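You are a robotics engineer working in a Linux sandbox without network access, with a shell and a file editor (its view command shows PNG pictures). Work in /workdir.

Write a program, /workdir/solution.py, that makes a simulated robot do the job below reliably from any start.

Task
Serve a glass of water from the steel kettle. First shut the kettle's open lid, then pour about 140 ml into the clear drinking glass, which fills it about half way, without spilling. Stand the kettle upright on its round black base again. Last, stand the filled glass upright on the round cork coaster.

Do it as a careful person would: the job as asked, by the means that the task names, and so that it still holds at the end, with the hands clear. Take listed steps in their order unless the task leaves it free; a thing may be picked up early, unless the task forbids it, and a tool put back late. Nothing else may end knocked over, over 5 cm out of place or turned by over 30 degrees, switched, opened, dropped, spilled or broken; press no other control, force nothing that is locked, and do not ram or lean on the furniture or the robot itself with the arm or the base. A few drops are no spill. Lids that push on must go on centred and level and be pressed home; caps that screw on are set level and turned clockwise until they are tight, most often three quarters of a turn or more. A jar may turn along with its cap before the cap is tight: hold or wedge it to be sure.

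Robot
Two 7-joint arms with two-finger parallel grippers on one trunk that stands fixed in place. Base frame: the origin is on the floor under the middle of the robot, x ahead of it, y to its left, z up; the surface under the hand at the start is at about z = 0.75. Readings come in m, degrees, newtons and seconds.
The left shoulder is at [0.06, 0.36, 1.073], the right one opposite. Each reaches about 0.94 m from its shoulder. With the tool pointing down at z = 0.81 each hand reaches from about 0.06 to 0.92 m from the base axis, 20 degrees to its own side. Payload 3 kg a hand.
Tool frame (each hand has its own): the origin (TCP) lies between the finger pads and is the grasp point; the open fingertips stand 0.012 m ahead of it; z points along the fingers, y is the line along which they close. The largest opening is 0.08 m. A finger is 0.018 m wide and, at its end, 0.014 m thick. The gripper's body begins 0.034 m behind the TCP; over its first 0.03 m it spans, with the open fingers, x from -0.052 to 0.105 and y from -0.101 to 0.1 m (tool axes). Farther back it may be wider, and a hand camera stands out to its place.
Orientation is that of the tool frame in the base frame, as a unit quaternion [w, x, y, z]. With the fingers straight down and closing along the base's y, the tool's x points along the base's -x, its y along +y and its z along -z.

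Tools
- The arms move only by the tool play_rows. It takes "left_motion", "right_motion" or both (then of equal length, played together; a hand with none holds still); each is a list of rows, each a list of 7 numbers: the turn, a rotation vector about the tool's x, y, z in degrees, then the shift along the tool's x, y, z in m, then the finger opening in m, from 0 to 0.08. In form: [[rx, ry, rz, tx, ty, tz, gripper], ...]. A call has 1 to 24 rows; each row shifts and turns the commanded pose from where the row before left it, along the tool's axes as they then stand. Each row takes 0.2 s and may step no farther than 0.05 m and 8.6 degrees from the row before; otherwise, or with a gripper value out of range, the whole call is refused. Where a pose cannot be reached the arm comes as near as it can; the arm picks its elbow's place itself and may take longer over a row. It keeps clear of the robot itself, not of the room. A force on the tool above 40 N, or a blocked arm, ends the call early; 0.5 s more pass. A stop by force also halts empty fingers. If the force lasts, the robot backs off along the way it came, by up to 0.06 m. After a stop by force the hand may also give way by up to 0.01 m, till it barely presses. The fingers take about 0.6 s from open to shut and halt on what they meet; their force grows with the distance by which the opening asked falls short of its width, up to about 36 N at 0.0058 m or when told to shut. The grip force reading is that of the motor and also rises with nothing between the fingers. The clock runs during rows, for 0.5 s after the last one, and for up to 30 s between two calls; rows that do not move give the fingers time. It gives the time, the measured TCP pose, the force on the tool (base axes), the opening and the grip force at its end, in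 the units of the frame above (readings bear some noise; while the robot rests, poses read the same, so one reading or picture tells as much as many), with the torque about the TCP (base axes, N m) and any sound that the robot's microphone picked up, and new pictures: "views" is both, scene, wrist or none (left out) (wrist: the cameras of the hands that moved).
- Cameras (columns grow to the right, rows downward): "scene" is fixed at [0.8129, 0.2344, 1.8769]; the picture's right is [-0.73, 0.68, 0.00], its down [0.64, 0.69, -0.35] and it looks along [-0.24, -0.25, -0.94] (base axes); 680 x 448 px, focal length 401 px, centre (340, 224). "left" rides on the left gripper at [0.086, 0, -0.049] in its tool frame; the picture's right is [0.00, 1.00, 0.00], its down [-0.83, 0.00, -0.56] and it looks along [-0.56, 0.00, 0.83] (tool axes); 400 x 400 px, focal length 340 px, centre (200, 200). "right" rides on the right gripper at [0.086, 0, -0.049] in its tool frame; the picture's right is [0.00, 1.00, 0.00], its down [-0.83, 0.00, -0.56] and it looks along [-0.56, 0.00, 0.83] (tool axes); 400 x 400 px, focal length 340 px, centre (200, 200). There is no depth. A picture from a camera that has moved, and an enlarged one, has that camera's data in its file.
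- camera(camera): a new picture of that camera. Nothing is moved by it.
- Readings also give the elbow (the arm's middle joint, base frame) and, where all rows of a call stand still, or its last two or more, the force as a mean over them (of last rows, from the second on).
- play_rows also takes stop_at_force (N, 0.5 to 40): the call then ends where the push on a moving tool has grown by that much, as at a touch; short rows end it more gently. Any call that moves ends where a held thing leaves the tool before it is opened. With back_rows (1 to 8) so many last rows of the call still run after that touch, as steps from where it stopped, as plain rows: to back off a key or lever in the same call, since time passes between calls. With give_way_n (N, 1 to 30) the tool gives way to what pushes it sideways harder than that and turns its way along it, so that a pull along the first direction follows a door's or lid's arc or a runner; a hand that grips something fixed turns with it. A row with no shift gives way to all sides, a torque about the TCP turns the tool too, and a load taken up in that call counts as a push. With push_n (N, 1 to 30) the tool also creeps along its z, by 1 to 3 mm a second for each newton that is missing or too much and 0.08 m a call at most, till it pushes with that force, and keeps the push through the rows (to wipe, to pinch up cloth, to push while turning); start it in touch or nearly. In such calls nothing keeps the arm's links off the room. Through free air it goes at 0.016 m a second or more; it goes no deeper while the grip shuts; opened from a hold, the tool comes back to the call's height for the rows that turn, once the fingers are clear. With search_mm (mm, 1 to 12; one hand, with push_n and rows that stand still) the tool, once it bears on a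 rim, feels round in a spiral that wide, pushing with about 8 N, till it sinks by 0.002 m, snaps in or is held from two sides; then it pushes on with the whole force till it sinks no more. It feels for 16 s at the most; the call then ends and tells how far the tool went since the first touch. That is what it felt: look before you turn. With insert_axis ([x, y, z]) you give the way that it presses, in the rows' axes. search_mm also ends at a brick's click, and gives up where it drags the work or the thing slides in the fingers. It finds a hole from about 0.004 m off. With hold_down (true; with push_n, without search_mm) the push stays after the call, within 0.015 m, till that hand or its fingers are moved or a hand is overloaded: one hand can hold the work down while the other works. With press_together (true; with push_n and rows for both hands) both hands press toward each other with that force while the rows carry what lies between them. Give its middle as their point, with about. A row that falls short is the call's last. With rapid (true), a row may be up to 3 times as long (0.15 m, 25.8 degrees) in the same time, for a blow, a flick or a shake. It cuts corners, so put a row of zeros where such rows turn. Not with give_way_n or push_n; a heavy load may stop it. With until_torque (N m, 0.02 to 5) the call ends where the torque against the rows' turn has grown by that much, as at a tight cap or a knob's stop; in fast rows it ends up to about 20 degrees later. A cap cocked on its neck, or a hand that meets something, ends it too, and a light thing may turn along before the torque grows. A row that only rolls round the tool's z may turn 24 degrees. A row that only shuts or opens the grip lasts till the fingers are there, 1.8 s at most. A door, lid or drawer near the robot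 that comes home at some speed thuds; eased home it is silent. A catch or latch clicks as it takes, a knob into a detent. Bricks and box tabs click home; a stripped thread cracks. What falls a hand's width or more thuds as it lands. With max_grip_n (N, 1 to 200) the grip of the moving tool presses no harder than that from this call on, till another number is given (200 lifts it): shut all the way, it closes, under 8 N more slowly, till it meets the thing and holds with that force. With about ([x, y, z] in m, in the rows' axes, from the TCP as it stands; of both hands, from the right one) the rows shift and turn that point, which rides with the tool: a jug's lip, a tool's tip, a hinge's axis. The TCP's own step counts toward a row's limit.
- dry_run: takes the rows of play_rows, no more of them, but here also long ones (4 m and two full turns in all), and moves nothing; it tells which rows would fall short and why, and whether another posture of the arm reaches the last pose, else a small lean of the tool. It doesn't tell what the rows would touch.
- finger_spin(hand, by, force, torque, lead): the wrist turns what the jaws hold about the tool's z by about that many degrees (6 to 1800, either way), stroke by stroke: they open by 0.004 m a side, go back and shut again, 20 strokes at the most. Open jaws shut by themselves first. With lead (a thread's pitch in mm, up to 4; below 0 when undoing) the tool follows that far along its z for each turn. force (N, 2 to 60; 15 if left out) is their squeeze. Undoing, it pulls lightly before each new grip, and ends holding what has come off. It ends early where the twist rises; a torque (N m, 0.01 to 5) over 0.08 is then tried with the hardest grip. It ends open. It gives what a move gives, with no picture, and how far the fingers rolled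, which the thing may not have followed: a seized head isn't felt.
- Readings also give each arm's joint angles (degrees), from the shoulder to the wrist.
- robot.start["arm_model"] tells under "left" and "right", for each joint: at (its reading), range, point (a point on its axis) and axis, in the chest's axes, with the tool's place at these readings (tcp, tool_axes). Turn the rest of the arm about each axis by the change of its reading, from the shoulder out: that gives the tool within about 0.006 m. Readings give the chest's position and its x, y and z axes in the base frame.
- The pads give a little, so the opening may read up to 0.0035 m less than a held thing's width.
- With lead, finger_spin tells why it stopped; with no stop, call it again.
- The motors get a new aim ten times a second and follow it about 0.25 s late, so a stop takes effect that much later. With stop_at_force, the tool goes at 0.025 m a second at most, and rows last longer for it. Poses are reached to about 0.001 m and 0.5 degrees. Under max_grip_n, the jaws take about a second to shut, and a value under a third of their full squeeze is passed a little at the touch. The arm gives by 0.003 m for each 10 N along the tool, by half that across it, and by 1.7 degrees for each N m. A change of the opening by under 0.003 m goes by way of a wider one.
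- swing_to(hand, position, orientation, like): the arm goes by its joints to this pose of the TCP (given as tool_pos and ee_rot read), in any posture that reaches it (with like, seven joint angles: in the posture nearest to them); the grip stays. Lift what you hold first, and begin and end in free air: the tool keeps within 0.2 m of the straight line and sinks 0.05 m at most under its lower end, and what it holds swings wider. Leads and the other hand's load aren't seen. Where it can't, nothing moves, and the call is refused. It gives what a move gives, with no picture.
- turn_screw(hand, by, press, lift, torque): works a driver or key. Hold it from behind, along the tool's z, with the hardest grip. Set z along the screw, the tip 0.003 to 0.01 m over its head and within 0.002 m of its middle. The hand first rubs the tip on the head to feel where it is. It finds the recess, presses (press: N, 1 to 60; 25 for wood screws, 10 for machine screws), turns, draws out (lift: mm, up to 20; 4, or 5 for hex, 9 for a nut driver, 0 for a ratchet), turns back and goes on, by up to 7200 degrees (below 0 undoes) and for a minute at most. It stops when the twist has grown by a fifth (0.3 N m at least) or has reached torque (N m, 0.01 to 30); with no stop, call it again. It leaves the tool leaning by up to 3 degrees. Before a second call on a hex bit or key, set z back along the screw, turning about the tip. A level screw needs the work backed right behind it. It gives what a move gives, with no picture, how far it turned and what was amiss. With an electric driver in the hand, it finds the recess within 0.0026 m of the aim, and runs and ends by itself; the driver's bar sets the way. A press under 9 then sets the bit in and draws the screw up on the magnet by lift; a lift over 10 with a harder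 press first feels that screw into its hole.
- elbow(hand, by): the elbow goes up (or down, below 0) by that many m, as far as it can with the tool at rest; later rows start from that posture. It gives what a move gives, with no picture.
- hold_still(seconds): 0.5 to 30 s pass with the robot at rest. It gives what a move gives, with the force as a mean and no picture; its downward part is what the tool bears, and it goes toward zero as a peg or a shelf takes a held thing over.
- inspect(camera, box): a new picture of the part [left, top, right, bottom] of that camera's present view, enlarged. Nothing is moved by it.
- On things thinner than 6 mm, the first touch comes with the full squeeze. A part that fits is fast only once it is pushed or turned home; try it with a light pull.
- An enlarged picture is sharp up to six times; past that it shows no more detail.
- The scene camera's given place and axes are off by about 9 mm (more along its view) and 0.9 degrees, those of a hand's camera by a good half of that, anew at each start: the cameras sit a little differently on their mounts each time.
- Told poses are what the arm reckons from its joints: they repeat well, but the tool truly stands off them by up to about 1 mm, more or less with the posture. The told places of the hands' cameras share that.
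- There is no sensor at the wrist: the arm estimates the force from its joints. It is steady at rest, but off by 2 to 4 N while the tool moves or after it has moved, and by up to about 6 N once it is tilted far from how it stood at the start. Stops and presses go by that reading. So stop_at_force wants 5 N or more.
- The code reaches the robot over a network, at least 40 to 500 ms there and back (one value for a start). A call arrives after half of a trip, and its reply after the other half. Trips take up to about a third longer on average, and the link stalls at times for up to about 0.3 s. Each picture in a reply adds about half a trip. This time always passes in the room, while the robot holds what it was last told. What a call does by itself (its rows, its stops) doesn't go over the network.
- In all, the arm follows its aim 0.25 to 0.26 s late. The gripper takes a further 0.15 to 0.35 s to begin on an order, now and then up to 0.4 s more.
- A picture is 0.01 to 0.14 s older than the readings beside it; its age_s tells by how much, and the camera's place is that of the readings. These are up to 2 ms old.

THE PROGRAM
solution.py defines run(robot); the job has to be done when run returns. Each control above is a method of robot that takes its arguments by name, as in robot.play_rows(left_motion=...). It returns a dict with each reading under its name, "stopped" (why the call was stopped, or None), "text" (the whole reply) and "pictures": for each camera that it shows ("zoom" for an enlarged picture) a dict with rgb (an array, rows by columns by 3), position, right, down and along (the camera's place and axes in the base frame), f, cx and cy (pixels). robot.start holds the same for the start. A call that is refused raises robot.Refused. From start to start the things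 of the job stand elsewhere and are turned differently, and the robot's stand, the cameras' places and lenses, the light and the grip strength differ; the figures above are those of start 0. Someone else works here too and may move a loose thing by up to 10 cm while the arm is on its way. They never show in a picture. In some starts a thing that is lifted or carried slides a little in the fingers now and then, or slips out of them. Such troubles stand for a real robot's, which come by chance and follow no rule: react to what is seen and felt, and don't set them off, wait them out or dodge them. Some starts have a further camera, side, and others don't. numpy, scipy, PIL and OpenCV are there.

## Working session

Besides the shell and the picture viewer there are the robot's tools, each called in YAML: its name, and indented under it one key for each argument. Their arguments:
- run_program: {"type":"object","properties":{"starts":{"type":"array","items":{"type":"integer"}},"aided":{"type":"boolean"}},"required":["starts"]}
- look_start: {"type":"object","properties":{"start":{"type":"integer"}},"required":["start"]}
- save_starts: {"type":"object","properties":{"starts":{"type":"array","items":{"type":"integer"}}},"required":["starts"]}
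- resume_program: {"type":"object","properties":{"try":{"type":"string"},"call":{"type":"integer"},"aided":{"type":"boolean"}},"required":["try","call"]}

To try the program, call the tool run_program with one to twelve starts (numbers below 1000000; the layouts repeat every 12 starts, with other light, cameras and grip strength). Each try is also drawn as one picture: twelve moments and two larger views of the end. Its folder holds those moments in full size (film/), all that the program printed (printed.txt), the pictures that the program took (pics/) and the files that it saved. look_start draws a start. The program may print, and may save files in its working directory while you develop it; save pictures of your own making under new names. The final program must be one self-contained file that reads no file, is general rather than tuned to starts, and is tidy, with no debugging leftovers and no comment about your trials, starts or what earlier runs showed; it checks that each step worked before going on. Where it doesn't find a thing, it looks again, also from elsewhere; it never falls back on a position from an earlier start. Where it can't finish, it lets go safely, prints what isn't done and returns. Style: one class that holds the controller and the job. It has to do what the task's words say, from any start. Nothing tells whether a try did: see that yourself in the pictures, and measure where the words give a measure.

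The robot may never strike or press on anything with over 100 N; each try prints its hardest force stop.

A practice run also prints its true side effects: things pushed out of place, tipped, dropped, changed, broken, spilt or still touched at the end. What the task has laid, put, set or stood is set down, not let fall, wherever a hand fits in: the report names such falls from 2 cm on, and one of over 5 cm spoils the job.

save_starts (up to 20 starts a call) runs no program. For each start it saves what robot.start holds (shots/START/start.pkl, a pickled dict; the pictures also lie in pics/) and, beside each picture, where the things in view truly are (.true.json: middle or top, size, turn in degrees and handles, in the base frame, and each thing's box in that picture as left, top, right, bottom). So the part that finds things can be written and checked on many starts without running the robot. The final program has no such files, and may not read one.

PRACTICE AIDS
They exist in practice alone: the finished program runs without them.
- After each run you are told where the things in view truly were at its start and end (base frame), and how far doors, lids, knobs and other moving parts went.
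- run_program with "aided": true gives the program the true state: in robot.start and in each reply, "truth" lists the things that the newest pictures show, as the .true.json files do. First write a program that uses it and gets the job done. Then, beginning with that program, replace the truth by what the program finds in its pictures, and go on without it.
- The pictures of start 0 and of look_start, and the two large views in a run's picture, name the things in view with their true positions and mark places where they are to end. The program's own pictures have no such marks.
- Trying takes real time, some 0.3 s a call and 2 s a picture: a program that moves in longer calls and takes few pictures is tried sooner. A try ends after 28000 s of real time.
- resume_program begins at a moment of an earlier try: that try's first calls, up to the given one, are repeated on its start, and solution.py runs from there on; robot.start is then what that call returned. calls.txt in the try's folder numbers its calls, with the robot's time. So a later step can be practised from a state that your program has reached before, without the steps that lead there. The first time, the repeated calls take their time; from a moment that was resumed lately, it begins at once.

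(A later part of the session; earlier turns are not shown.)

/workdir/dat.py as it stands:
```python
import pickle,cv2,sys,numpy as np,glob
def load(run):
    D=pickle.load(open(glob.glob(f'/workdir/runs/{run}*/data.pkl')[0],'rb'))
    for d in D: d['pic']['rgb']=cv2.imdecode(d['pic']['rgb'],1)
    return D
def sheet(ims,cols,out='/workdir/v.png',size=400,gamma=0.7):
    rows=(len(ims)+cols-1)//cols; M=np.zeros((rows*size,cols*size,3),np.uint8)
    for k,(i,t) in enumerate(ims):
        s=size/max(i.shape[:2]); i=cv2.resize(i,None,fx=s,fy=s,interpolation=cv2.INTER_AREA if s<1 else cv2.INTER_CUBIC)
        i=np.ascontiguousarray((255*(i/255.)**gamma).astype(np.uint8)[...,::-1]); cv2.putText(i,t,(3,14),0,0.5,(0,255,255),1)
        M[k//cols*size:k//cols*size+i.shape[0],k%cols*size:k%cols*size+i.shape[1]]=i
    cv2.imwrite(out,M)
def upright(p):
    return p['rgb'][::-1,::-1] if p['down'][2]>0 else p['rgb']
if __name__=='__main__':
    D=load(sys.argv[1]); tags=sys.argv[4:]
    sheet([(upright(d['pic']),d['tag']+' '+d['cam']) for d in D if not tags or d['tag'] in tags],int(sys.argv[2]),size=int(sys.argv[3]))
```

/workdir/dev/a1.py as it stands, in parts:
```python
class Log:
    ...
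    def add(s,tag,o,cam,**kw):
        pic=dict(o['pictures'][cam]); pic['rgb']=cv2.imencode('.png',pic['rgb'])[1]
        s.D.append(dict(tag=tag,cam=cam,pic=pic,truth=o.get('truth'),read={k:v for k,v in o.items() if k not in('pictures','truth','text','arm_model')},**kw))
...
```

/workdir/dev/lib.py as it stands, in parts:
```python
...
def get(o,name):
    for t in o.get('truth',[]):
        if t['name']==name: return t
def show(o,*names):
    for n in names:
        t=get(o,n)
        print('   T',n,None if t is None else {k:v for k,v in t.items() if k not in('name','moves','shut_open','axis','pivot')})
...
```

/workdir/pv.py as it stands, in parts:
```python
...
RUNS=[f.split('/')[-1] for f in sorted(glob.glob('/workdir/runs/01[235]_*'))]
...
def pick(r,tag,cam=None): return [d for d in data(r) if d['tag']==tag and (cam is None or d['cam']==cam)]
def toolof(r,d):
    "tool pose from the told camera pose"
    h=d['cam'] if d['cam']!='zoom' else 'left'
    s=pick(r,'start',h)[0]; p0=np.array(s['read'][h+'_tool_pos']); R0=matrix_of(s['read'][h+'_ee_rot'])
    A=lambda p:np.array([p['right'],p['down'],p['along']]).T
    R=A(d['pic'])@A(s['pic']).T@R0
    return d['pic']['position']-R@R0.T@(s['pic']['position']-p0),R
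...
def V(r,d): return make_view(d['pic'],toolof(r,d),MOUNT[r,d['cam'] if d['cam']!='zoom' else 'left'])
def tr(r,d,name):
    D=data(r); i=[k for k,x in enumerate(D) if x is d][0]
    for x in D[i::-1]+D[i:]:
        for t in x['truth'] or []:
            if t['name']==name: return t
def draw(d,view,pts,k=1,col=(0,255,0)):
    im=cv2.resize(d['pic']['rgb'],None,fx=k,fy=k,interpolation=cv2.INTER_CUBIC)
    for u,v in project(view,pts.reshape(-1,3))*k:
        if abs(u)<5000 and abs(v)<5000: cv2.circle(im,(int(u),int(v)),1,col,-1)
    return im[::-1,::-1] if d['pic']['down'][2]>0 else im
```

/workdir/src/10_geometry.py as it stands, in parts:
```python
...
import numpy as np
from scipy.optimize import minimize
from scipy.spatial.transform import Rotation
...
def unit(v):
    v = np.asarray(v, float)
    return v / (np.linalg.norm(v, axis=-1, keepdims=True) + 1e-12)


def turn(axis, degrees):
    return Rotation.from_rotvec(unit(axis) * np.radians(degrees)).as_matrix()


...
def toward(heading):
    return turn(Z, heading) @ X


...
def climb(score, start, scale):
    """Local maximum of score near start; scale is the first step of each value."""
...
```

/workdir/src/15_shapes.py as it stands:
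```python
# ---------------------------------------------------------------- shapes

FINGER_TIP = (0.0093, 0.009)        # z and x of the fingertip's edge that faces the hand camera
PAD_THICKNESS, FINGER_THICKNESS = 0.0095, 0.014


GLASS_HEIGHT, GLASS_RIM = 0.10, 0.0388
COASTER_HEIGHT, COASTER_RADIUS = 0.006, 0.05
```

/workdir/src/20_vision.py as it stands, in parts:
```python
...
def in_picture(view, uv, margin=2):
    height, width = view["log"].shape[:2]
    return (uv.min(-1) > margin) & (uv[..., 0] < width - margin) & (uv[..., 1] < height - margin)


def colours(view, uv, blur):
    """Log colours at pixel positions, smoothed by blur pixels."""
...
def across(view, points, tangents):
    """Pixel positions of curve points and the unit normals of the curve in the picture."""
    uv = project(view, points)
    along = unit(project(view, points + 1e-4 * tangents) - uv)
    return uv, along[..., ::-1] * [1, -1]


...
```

```bash
cd /workdir && python -c "
from pv import *
ims=[]
for r in RUNS[:4]:
    for t in ('w3_z','p69_z','p73_z','p77_z','p80_z'):
        d=pick(r,t)[0]; ims.append((dat.upright(d['pic']),r+' '+t))
print(d['pic']['rgb'].shape,d['pic']['f'])
sheet(ims,5,size=390)
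"
```

```text
(400, 400, 3) 650.0
```

View /workdir/v.png

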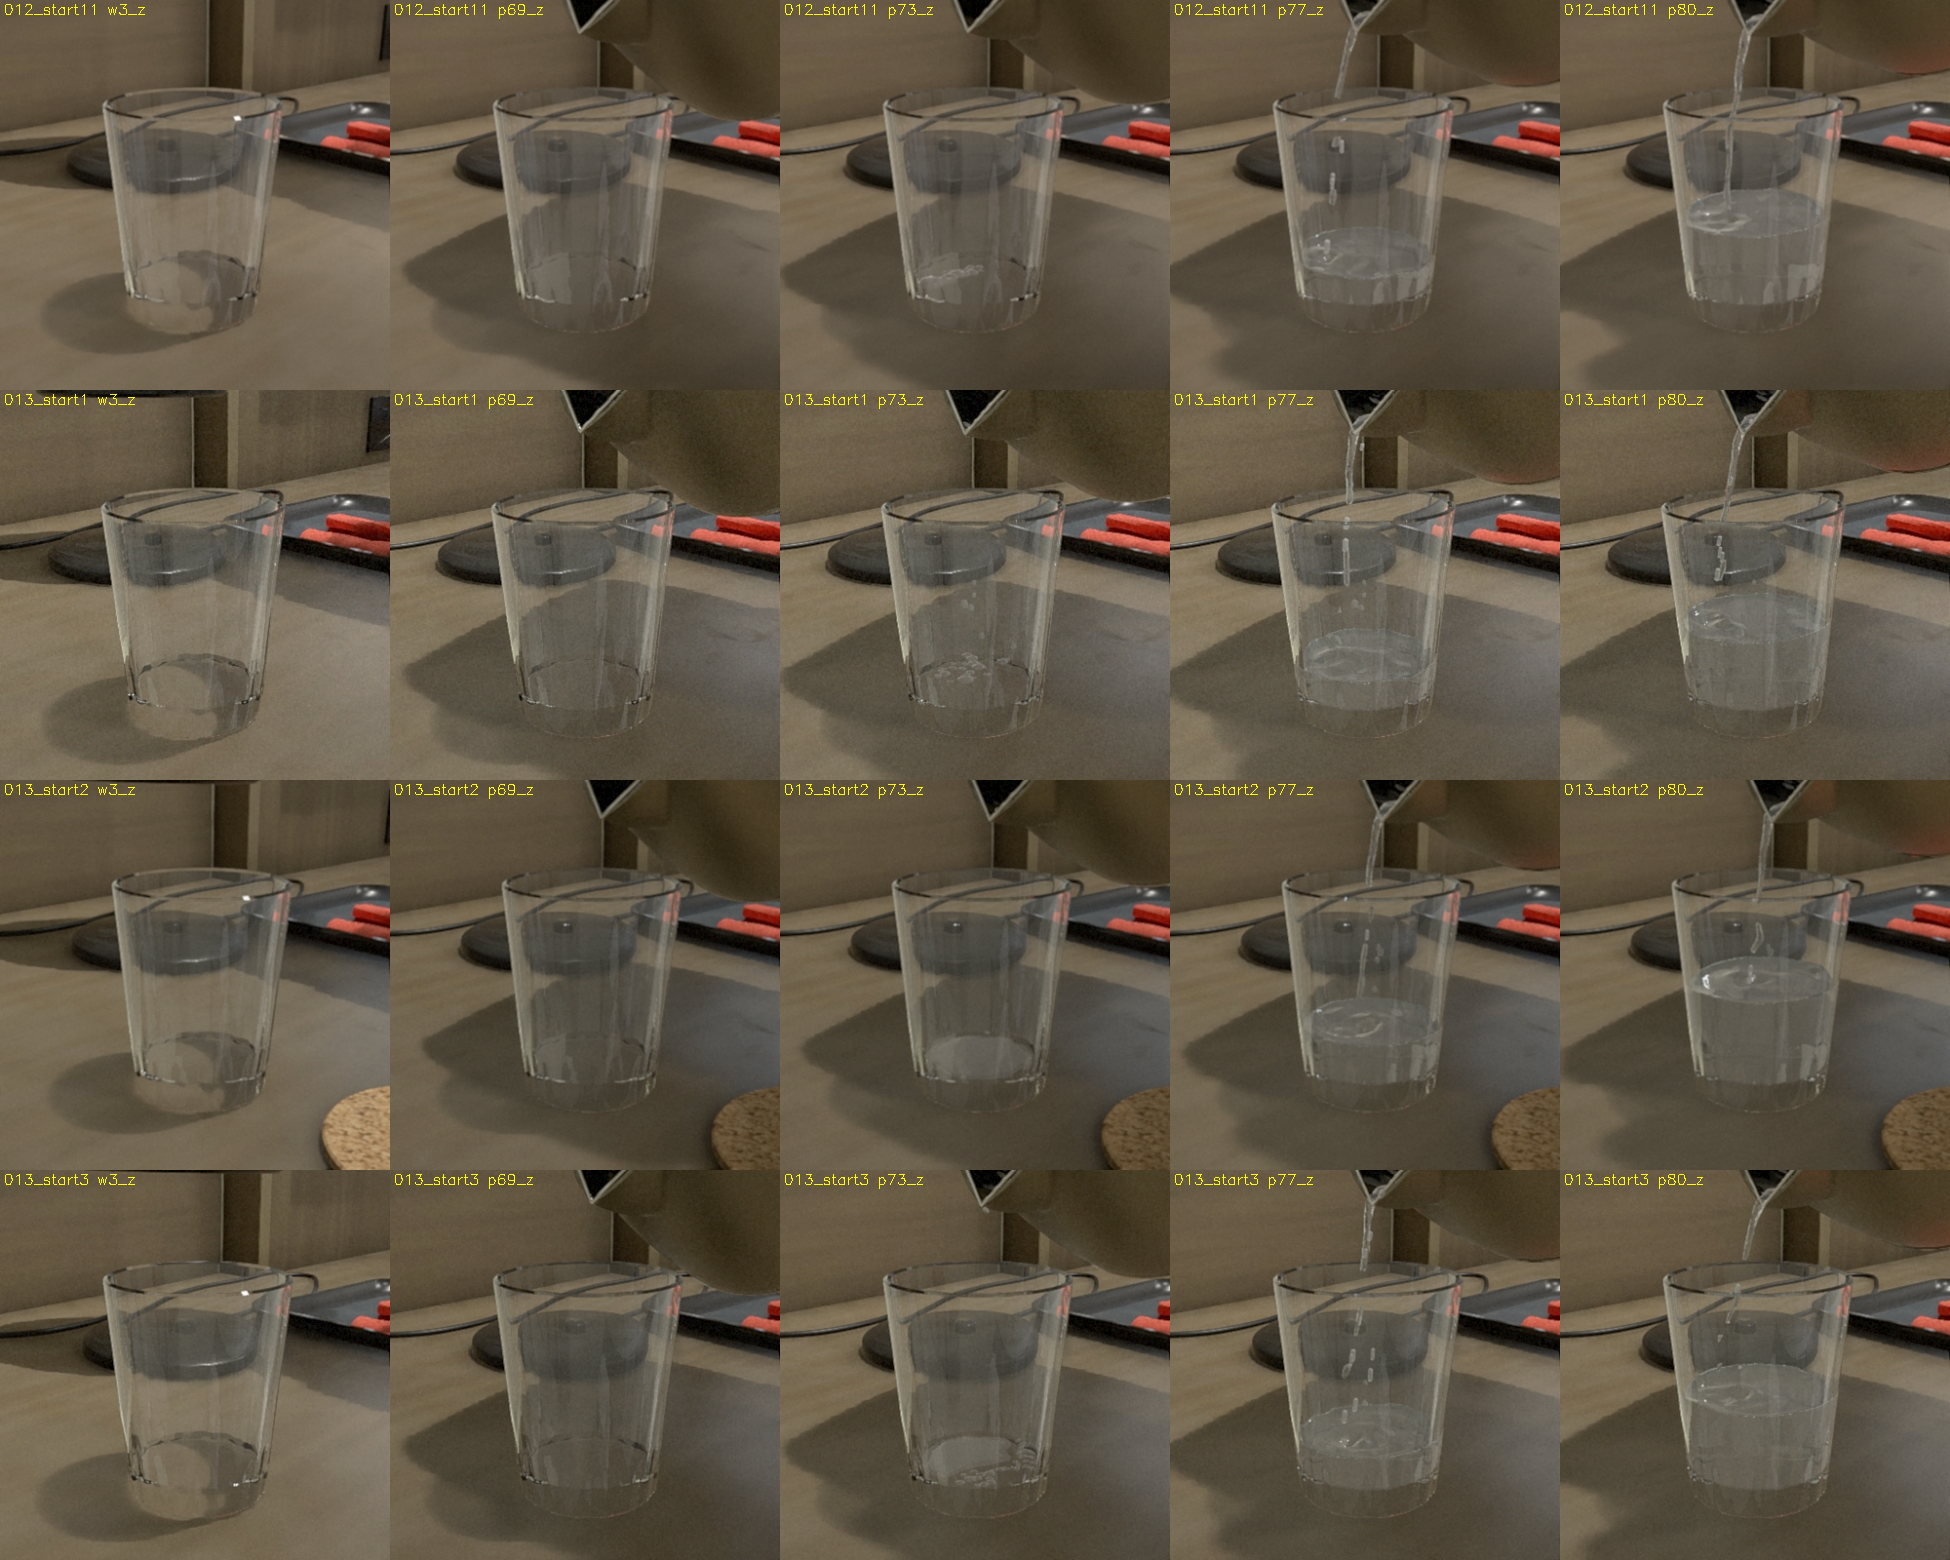

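```bash
cd /workdir && python -c "
from pv import *
ims=[]
for r in RUNS[4:9]:
    for t,c in (('fing0.08','left'),('fing0.08','right'),('far','left'),('k2','left'),('r1','right'),('r2','right')):
        d=pick(r,t,c)[0]; ims.append((dat.upright(d['pic']),r+' '+t))
sheet(ims,6,size=320)
"
```

```text
(no output)
```

View /workdir/v.png

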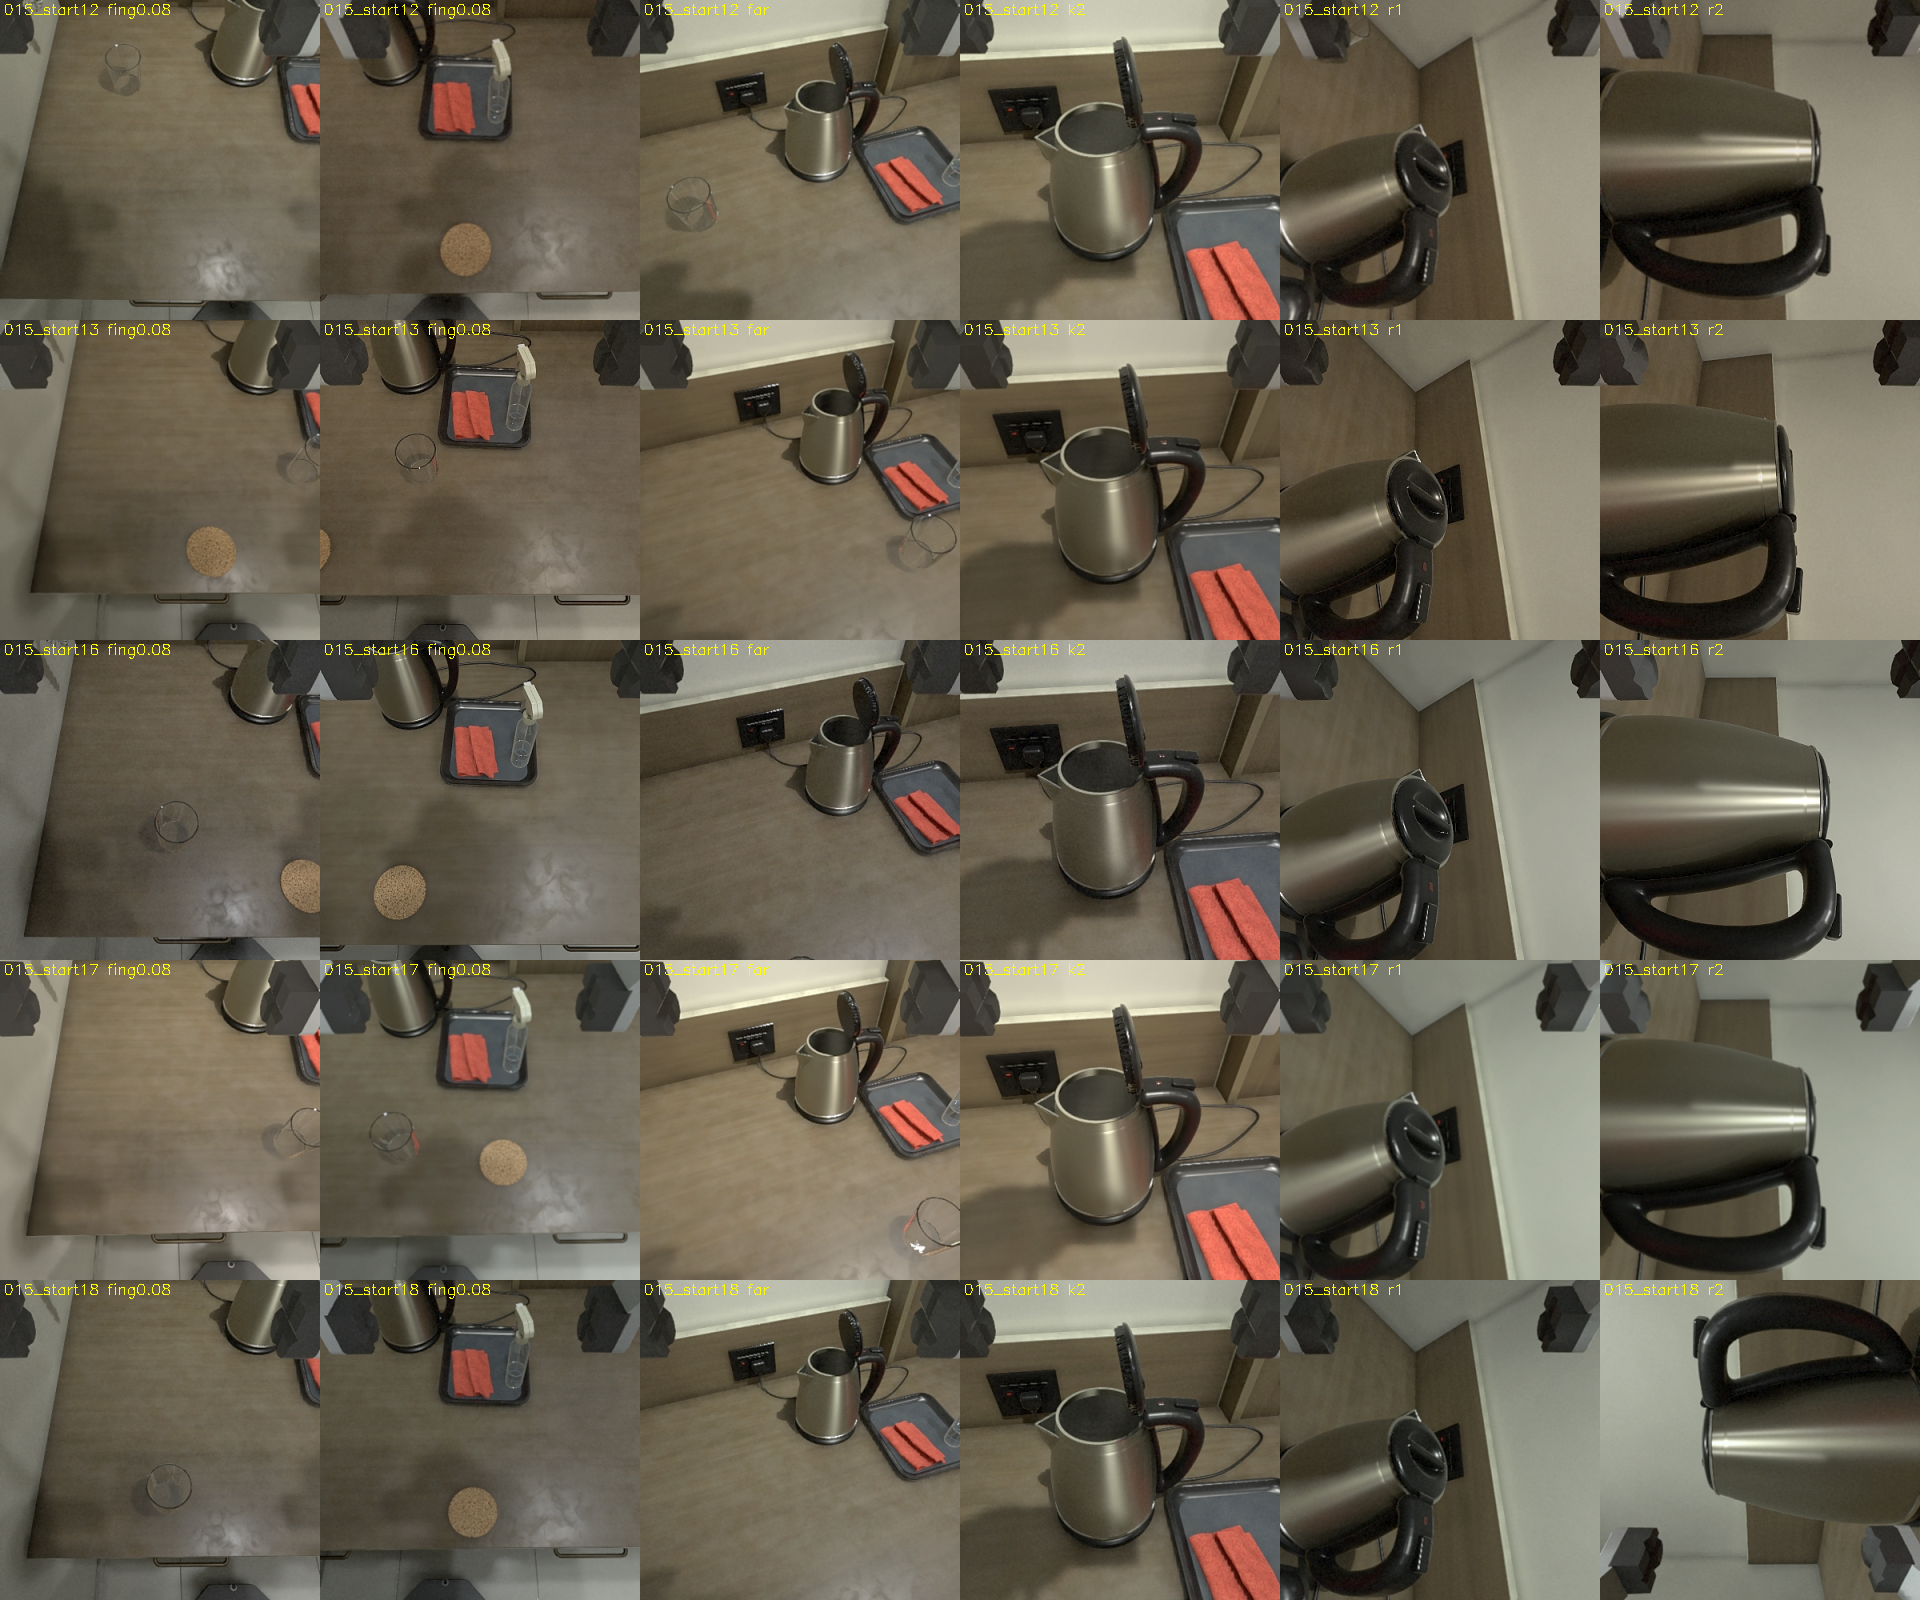

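```bash
cd /workdir && cat >> src/15_shapes.py <<'EOF'

# The kettle's own axes: x toward the spout, z up, origin on the desk under the seated kettle.
BODY = np.array([[0.025, 0.06, 0.095, 0.13, 0.16, 0.188],                     # heights
                 [0.0775, 0.0755, 0.072, 0.066, 0.059, 0.051]])               # radii
HANDLE = np.array([[-0.07, 0.19], [-0.09, 0.19], [-0.108, 0.183], [-0.12, 0.165], [-0.1235, 0.14],
                   [-0.121, 0.11], [-0.114, 0.08], [-0.103, 0.055]])          # middle line, x and z
HANDLE_SECTION = [0.0115, 0.02]     # half thickness, half width
MOUTH = [0.046, 0.193]              # radius and height of the rings that show as edges
FOOT = [0.078, 0.022]
BASE = [0.083, 0.002]
LIP = np.array([0.072, 0.0, 0.179])
SPOUT_ROOT = np.array([0.05, 0.015, 0.185])
EOF
sed -i 's/^from scipy.optimize import minimize/from scipy.interpolate import CubicSpline\nfrom scipy.optimize import minimize/' src/10_geometry.py
cat > src/24_kettle.py <<'EOF'
def kettle_outline(eyes, seated=True):
    """Edges of the kettle as seen from eyes (n, 3), in its own axes.

    Gives (points, directions toward the darker side, weight, whether that side is surely darker) for each part.
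    """
    eyes = eyes[:, None]
    facing, distance = np.arctan2(eyes[..., 1], eyes[..., 0]), np.hypot(eyes[..., 0], eyes[..., 1])
    parts = []

    def radial(angles):
        return np.stack([np.cos(angles), np.sin(angles), 0 * angles], -1)

    profile = CubicSpline(*BODY)
    heights = np.linspace(BODY[0, 0], BODY[0, -1], 14)
    radii, slopes = profile(heights), profile(heights, 1)
    limb = np.arccos(np.clip((radii - slopes * (heights - eyes[..., 2])) / distance, -1, 1))
    line = CubicSpline(np.linspace(0, 1, len(HANDLE)), np.insert(HANDLE, 1, 0, axis=1))
    middle, along = line(np.linspace(0, 1, 18)), unit(line(np.linspace(0, 1, 18), 1))
    thick, wide = HANDLE_SECTION[0] * np.cross(along, Y), HANDLE_SECTION[1] * Y
    sideways = np.cross(along, middle - eyes)
    share = unit(np.stack([(sideways * thick).sum(-1), sideways @ wide], -1))
    for sign in (-1, 1):
        out = radial(facing + sign * limb)
        parts.append((radii[:, None] * out + heights[:, None] * Z, slopes[:, None] * out + Z, 1.0, 0))
        parts.append((middle + sign * (share[..., :1] * thick + share[..., 1:] * wide), sign * along + 0 * eyes, 1.0, 1))
        root = SPOUT_ROOT * [1, sign, 1]
        parts.append((np.linspace(LIP, root, 4) + 0 * eyes, np.tile(root - LIP, (4, 1)) + 0 * eyes, 1.0, 2))
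    out = radial(facing + np.linspace(-1.2, 1.2, 16))
    for (radius, height), sign in [(MOUTH, 1), (FOOT, -1)] + seated * [(BASE, 1)]:
        parts.append((radius * out + height * Z, sign * np.cross(Z, out), 1.0, 1))
    return parts


def kettle_score(view, places, axes, blur, seated=True):
    """0..1 for each place (n, 3) of a kettle with these axes: how well its edges show."""
    total = count = 0
    for points, tangents, weight, kind in kettle_outline((view["position"] - places) @ axes, seated):
        uv, normal = across(view, places[:, None] + points @ axes.T, tangents @ axes.T)
        reach = (0.5 + blur) * normal
        one, other = colours(view, uv + reach, blur), colours(view, uv - reach, blur)
        if kind == 0:
            step = np.sqrt(((one - other) ** 2).mean(-1))
        elif kind == 1:
            step = np.maximum(0, (other - one).mean(-1))
        else:
            step = np.maximum(0, colours(view, uv, blur) - (one + other) / 2).mean(-1) * 2
        total = total + weight * (step / (step + 0.3) * in_picture(view, uv)).sum(-1)
        count += weight * uv.shape[1]
    return total / count


EOF
cat > t_k1.py <<'EOF'
from pv import *
def ktrue(r,d):
    t=tr(r,d,'kettle'); h=t['yaw']+180
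    return np.array([*t['centre'][:2],0.75])+0.0272*toward(h),h
if __name__=='__main__':
  ims=[]
  for r in RUNS[5:8]:
    for tag in('far','k2','r1','r2'):
        d=pick(r,tag)[0]; v=V(r,d); O,h=ktrue(r,d); A=turn(Z,h)
        parts=kettle_outline(((v['position']-O)@A)[None])
        pts=np.vstack([p[0][0] for p in parts])@A.T+O
        out=[]
        for P,T_,w,k in parts:
            uv,n=across(v,O+P@A.T,T_@A.T); out.append((colours(v,uv-1.5*n,1.)-colours(v,uv+1.5*n,1.)).mean())
        print(r,tag,kettle_score(v,O[None],A,1.0).round(2),np.round(out,2))
        ims.append((draw(d,v,pts,1.2),tag))
  sheet(ims,4,size=480)
EOF
python t_k1.py
```

```text
015_start13 far [0.39] [ 0.09 -0.4  -0.23 -0.25 -0.51 -0.09  0.53  0.75  0.9 ]
015_start13 k2 [0.29] [-0.03 -0.21 -0.64 -0.15 -0.54 -0.28  0.02  0.29  0.64]
015_start13 r1 [0.13] [-0.18 -0.22 -0.38  0.11 -0.23 -0.13 -0.19  0.08  0.06]
015_start13 r2 [0.08] [-0.05 -0.26  0.02 -0.09 -0.37 -0.05 -0.29 -0.02 -0.  ]
015_start16 far [0.32] [-0.01 -0.26  0.09 -0.33 -0.17  0.04  0.42  0.42  0.13]
015_start16 k2 [0.3] [-0.12 -0.53  0.05 -0.26 -0.06  0.29  0.74  0.48  0.1 ]
015_start16 r1 [0.14] [-0.16 -0.07 -0.19  0.09 -0.14  0.04 -0.01  0.07  0.01]
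015_start16 r2 [0.11] [-0.12 -0.33 -0.01 -0.09  0.06 -0.01 -0.34  0.07  0.04]
015_start17 far [0.3] [-0.04 -0.12  0.02  0.13 -0.    0.22  0.66  0.08  0.43]
015_start17 k2 [0.25] [-0.07 -0.15  0.12 -0.28 -0.1  -0.07  0.18  0.13  0.25]
015_start17 r1 [0.14] [-0.17 -0.23 -0.11  0.15 -0.2  -0.12 -0.26  0.02  0.1 ]
015_start17 r2 [0.15] [-0.07 -0.66 -0.02 -0.04 -0.47 -0.06  0.38  0.09  0.05]
```

View /workdir/v.png

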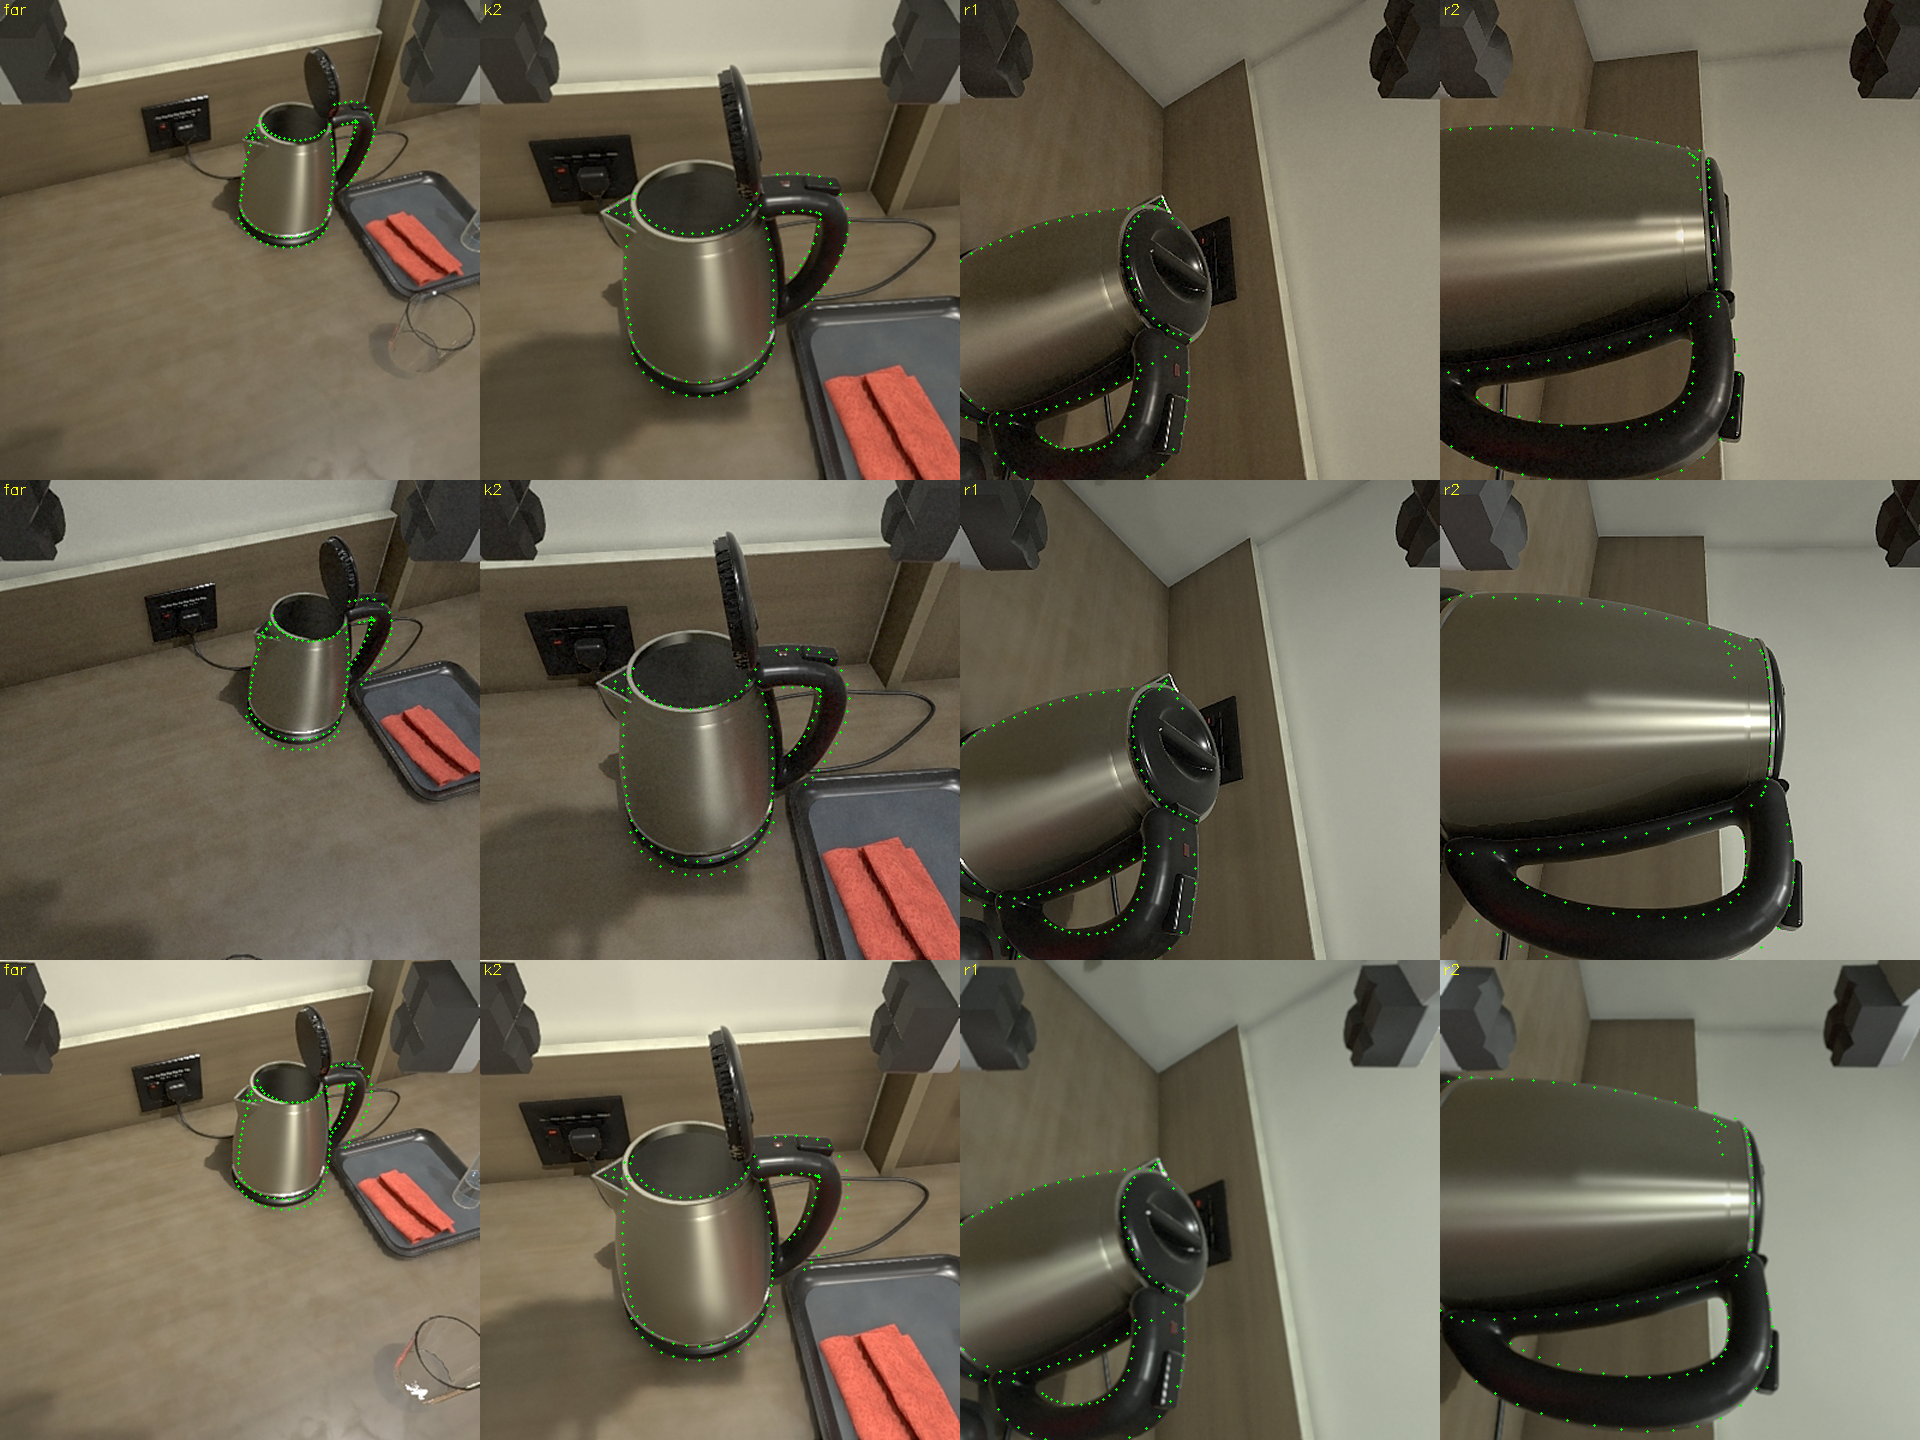

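```bash
cd /workdir && sed -i 's/wide), sign \* along + 0 \* eyes/wide), -sign * along + 0 * eyes/' src/24_kettle.py && python - <<'EOF'
import glob,json
zs=set()
for f in glob.glob('/workdir/shots/*/pics/*scene*.true.json')+glob.glob('/workdir/shots/*/*.true.json'):
    j=json.load(open(f)); T=j if isinstance(j,list) else j.get('things',j.get('truth'))
    for t in T:
        if t['name'] in('glass','kettle'): zs.add((t['name'],tuple(t['foot_top_z']),tuple(t['size'][2:]),t['yaw'] if t['name']=='kettle' else 0))
print(zs)
EOF
cat > t_k2.py <<'EOF'
import pv
from pv import *
from t_k1 import ktrue
FP=np.array([0.009,0,0.005])
items=[]
for r in RUNS:
    for tag in('far','k1','k2','k4','r1','r2','w0'):
        for d in pick(r,tag):
            if r=='015_start13' and tag[0]=='r': continue
            O,h=ktrue(r,d); items.append(dict(r=r,d=d,cam=d['cam'],v=V(r,d),O=O,h=h,tool=toolof(r,d)))
def moved(it,a):
    p,R=it['tool']; Q=Rotation.from_rotvec(R@a[:3]).as_matrix(); c=p+R@FP
    return dict(it['v'],position=c+Q@(it['v']['position']-c)+R@a[3:6],axes=Q@it['v']['axes'])
A={(it['r'],it['cam']):np.zeros(7) for it in items}
def sc(it,a,blur): return kettle_score(moved(it,a),it['O'][None],turn(Z,it['h']+a[6]),blur)[0]
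def fitcams(blur):
    for k in A:
        its=[it for it in items if (it['r'],it['cam'])==k]
        A[k],q=climb(lambda a:np.mean([sc(it,a,blur) for it in its])-0.004*((a[:3]/0.008)**2).sum()-0.004*((a[3:6]/0.001)**2).sum()-0.004*(a[6]/0.7)**2,A[k],[0.004]*3+[0.0005]*3+[0.4])
def total(blur): return np.mean([sc(it,A[it['r'],it['cam']],blur) for it in items])
P=[(pv.BODY,(1,i)) for i in range(6)]+[(pv.HANDLE,(i,j)) for i,j in[(0,1),(1,1),(2,0),(2,1),(3,0),(3,1),(4,0),(5,0),(6,0),(7,0)]]+[(x,i) for x in(pv.HANDLE_SECTION,pv.MOUTH,pv.FOOT,pv.BASE) for i in(0,1)]+[(pv.LIP,0),(pv.LIP,2)]+[(pv.SPOUT_ROOT,i) for i in(1,2)]
for blur,step in((3,0.0015),(2,0.001),(1.2,0.0006),(1.0,0.0003)):
    fitcams(blur); best=total(blur)
    for rep in range(2):
      for x,i in P:
        for s in(step,-step):
            while True:
                x[i]+=s; t=total(blur)
                if t>best: best=t
                else: x[i]-=s; break
    print(blur,best)
for n in 'BODY HANDLE HANDLE_SECTION MOUTH FOOT BASE LIP SPOUT_ROOT'.split(): print(n,np.round(getattr(pv,n),4).tolist())
a=np.array(list(A.values())); print('mean',np.degrees(a[:,:3].mean(0)),a[:,3:6].mean(0)*1000,a[:,6].mean(),'sd',np.degrees(a[:,:3].std(0)),a[:,3:6].std(0)*1000)
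for c in('left','right'):
    a=np.array([v for k,v in A.items() if k[1]==c]); print(c,np.degrees(a[:,:3].mean(0)),a[:,3:6].mean(0)*1000,a[:,6].mean())
ims=[]
for it in items:
    if it['r'] in(RUNS[2],RUNS[7]):
        v=moved(it,A[it['r'],it['cam']]); Rk=turn(Z,it['h'])
        pts=np.vstack([p[0][0] for p in kettle_outline(((v['position']-it['O'])@Rk)[None])])@Rk.T+it['O']
        ims.append((draw(it['d'],v,pts,1.2),it['d']['tag']))
sheet(ims,4,size=480)
EOF
time python t_k2.py
```

```text
{('kettle', (0.765, 0.95), (0.185,), -93.0), ('glass', (0.75, 0.85), (0.1,), 0)}
3 0.4904512
2 0.50650924
1.2 0.5100041
1.0 0.51143104
BODY [[0.025, 0.06, 0.095, 0.13, 0.16, 0.188], [0.0846, 0.0782, 0.0746, 0.0696, 0.0675, 0.0489]]
HANDLE [[-0.07, 0.1894], [-0.09, 0.1881], [-0.1053, 0.1801], [-0.117, 0.1619], [-0.1204, 0.14], [-0.1195, 0.11], [-0.1133, 0.08], [-0.1015, 0.055]]
HANDLE_SECTION [0.0115, 0.0197]
MOUTH [0.049, 0.1924]
FOOT [0.08, 0.0271]
BASE [0.082, 0.0014]
LIP [0.0774, 0.0, 0.179]
SPOUT_ROOT [0.05, 0.0269, 0.1825]
mean [ 0.082  -0.0325 -0.0166] [-0.2333  0.2472  0.2143] -0.1377546929922263 sd [0.2492 0.3279 0.2086] [0.4969 0.2998 0.3178]
left [0.0775 0.0545 0.0099] [-0.3327  0.1701  0.1129] -0.06557708279665249
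right [ 0.0869 -0.1274 -0.0456] [-0.1248  0.3313  0.3249] -0.2164939041146705
real	1m51.859s
user	1m51.063s
sys	0m0.836s
```

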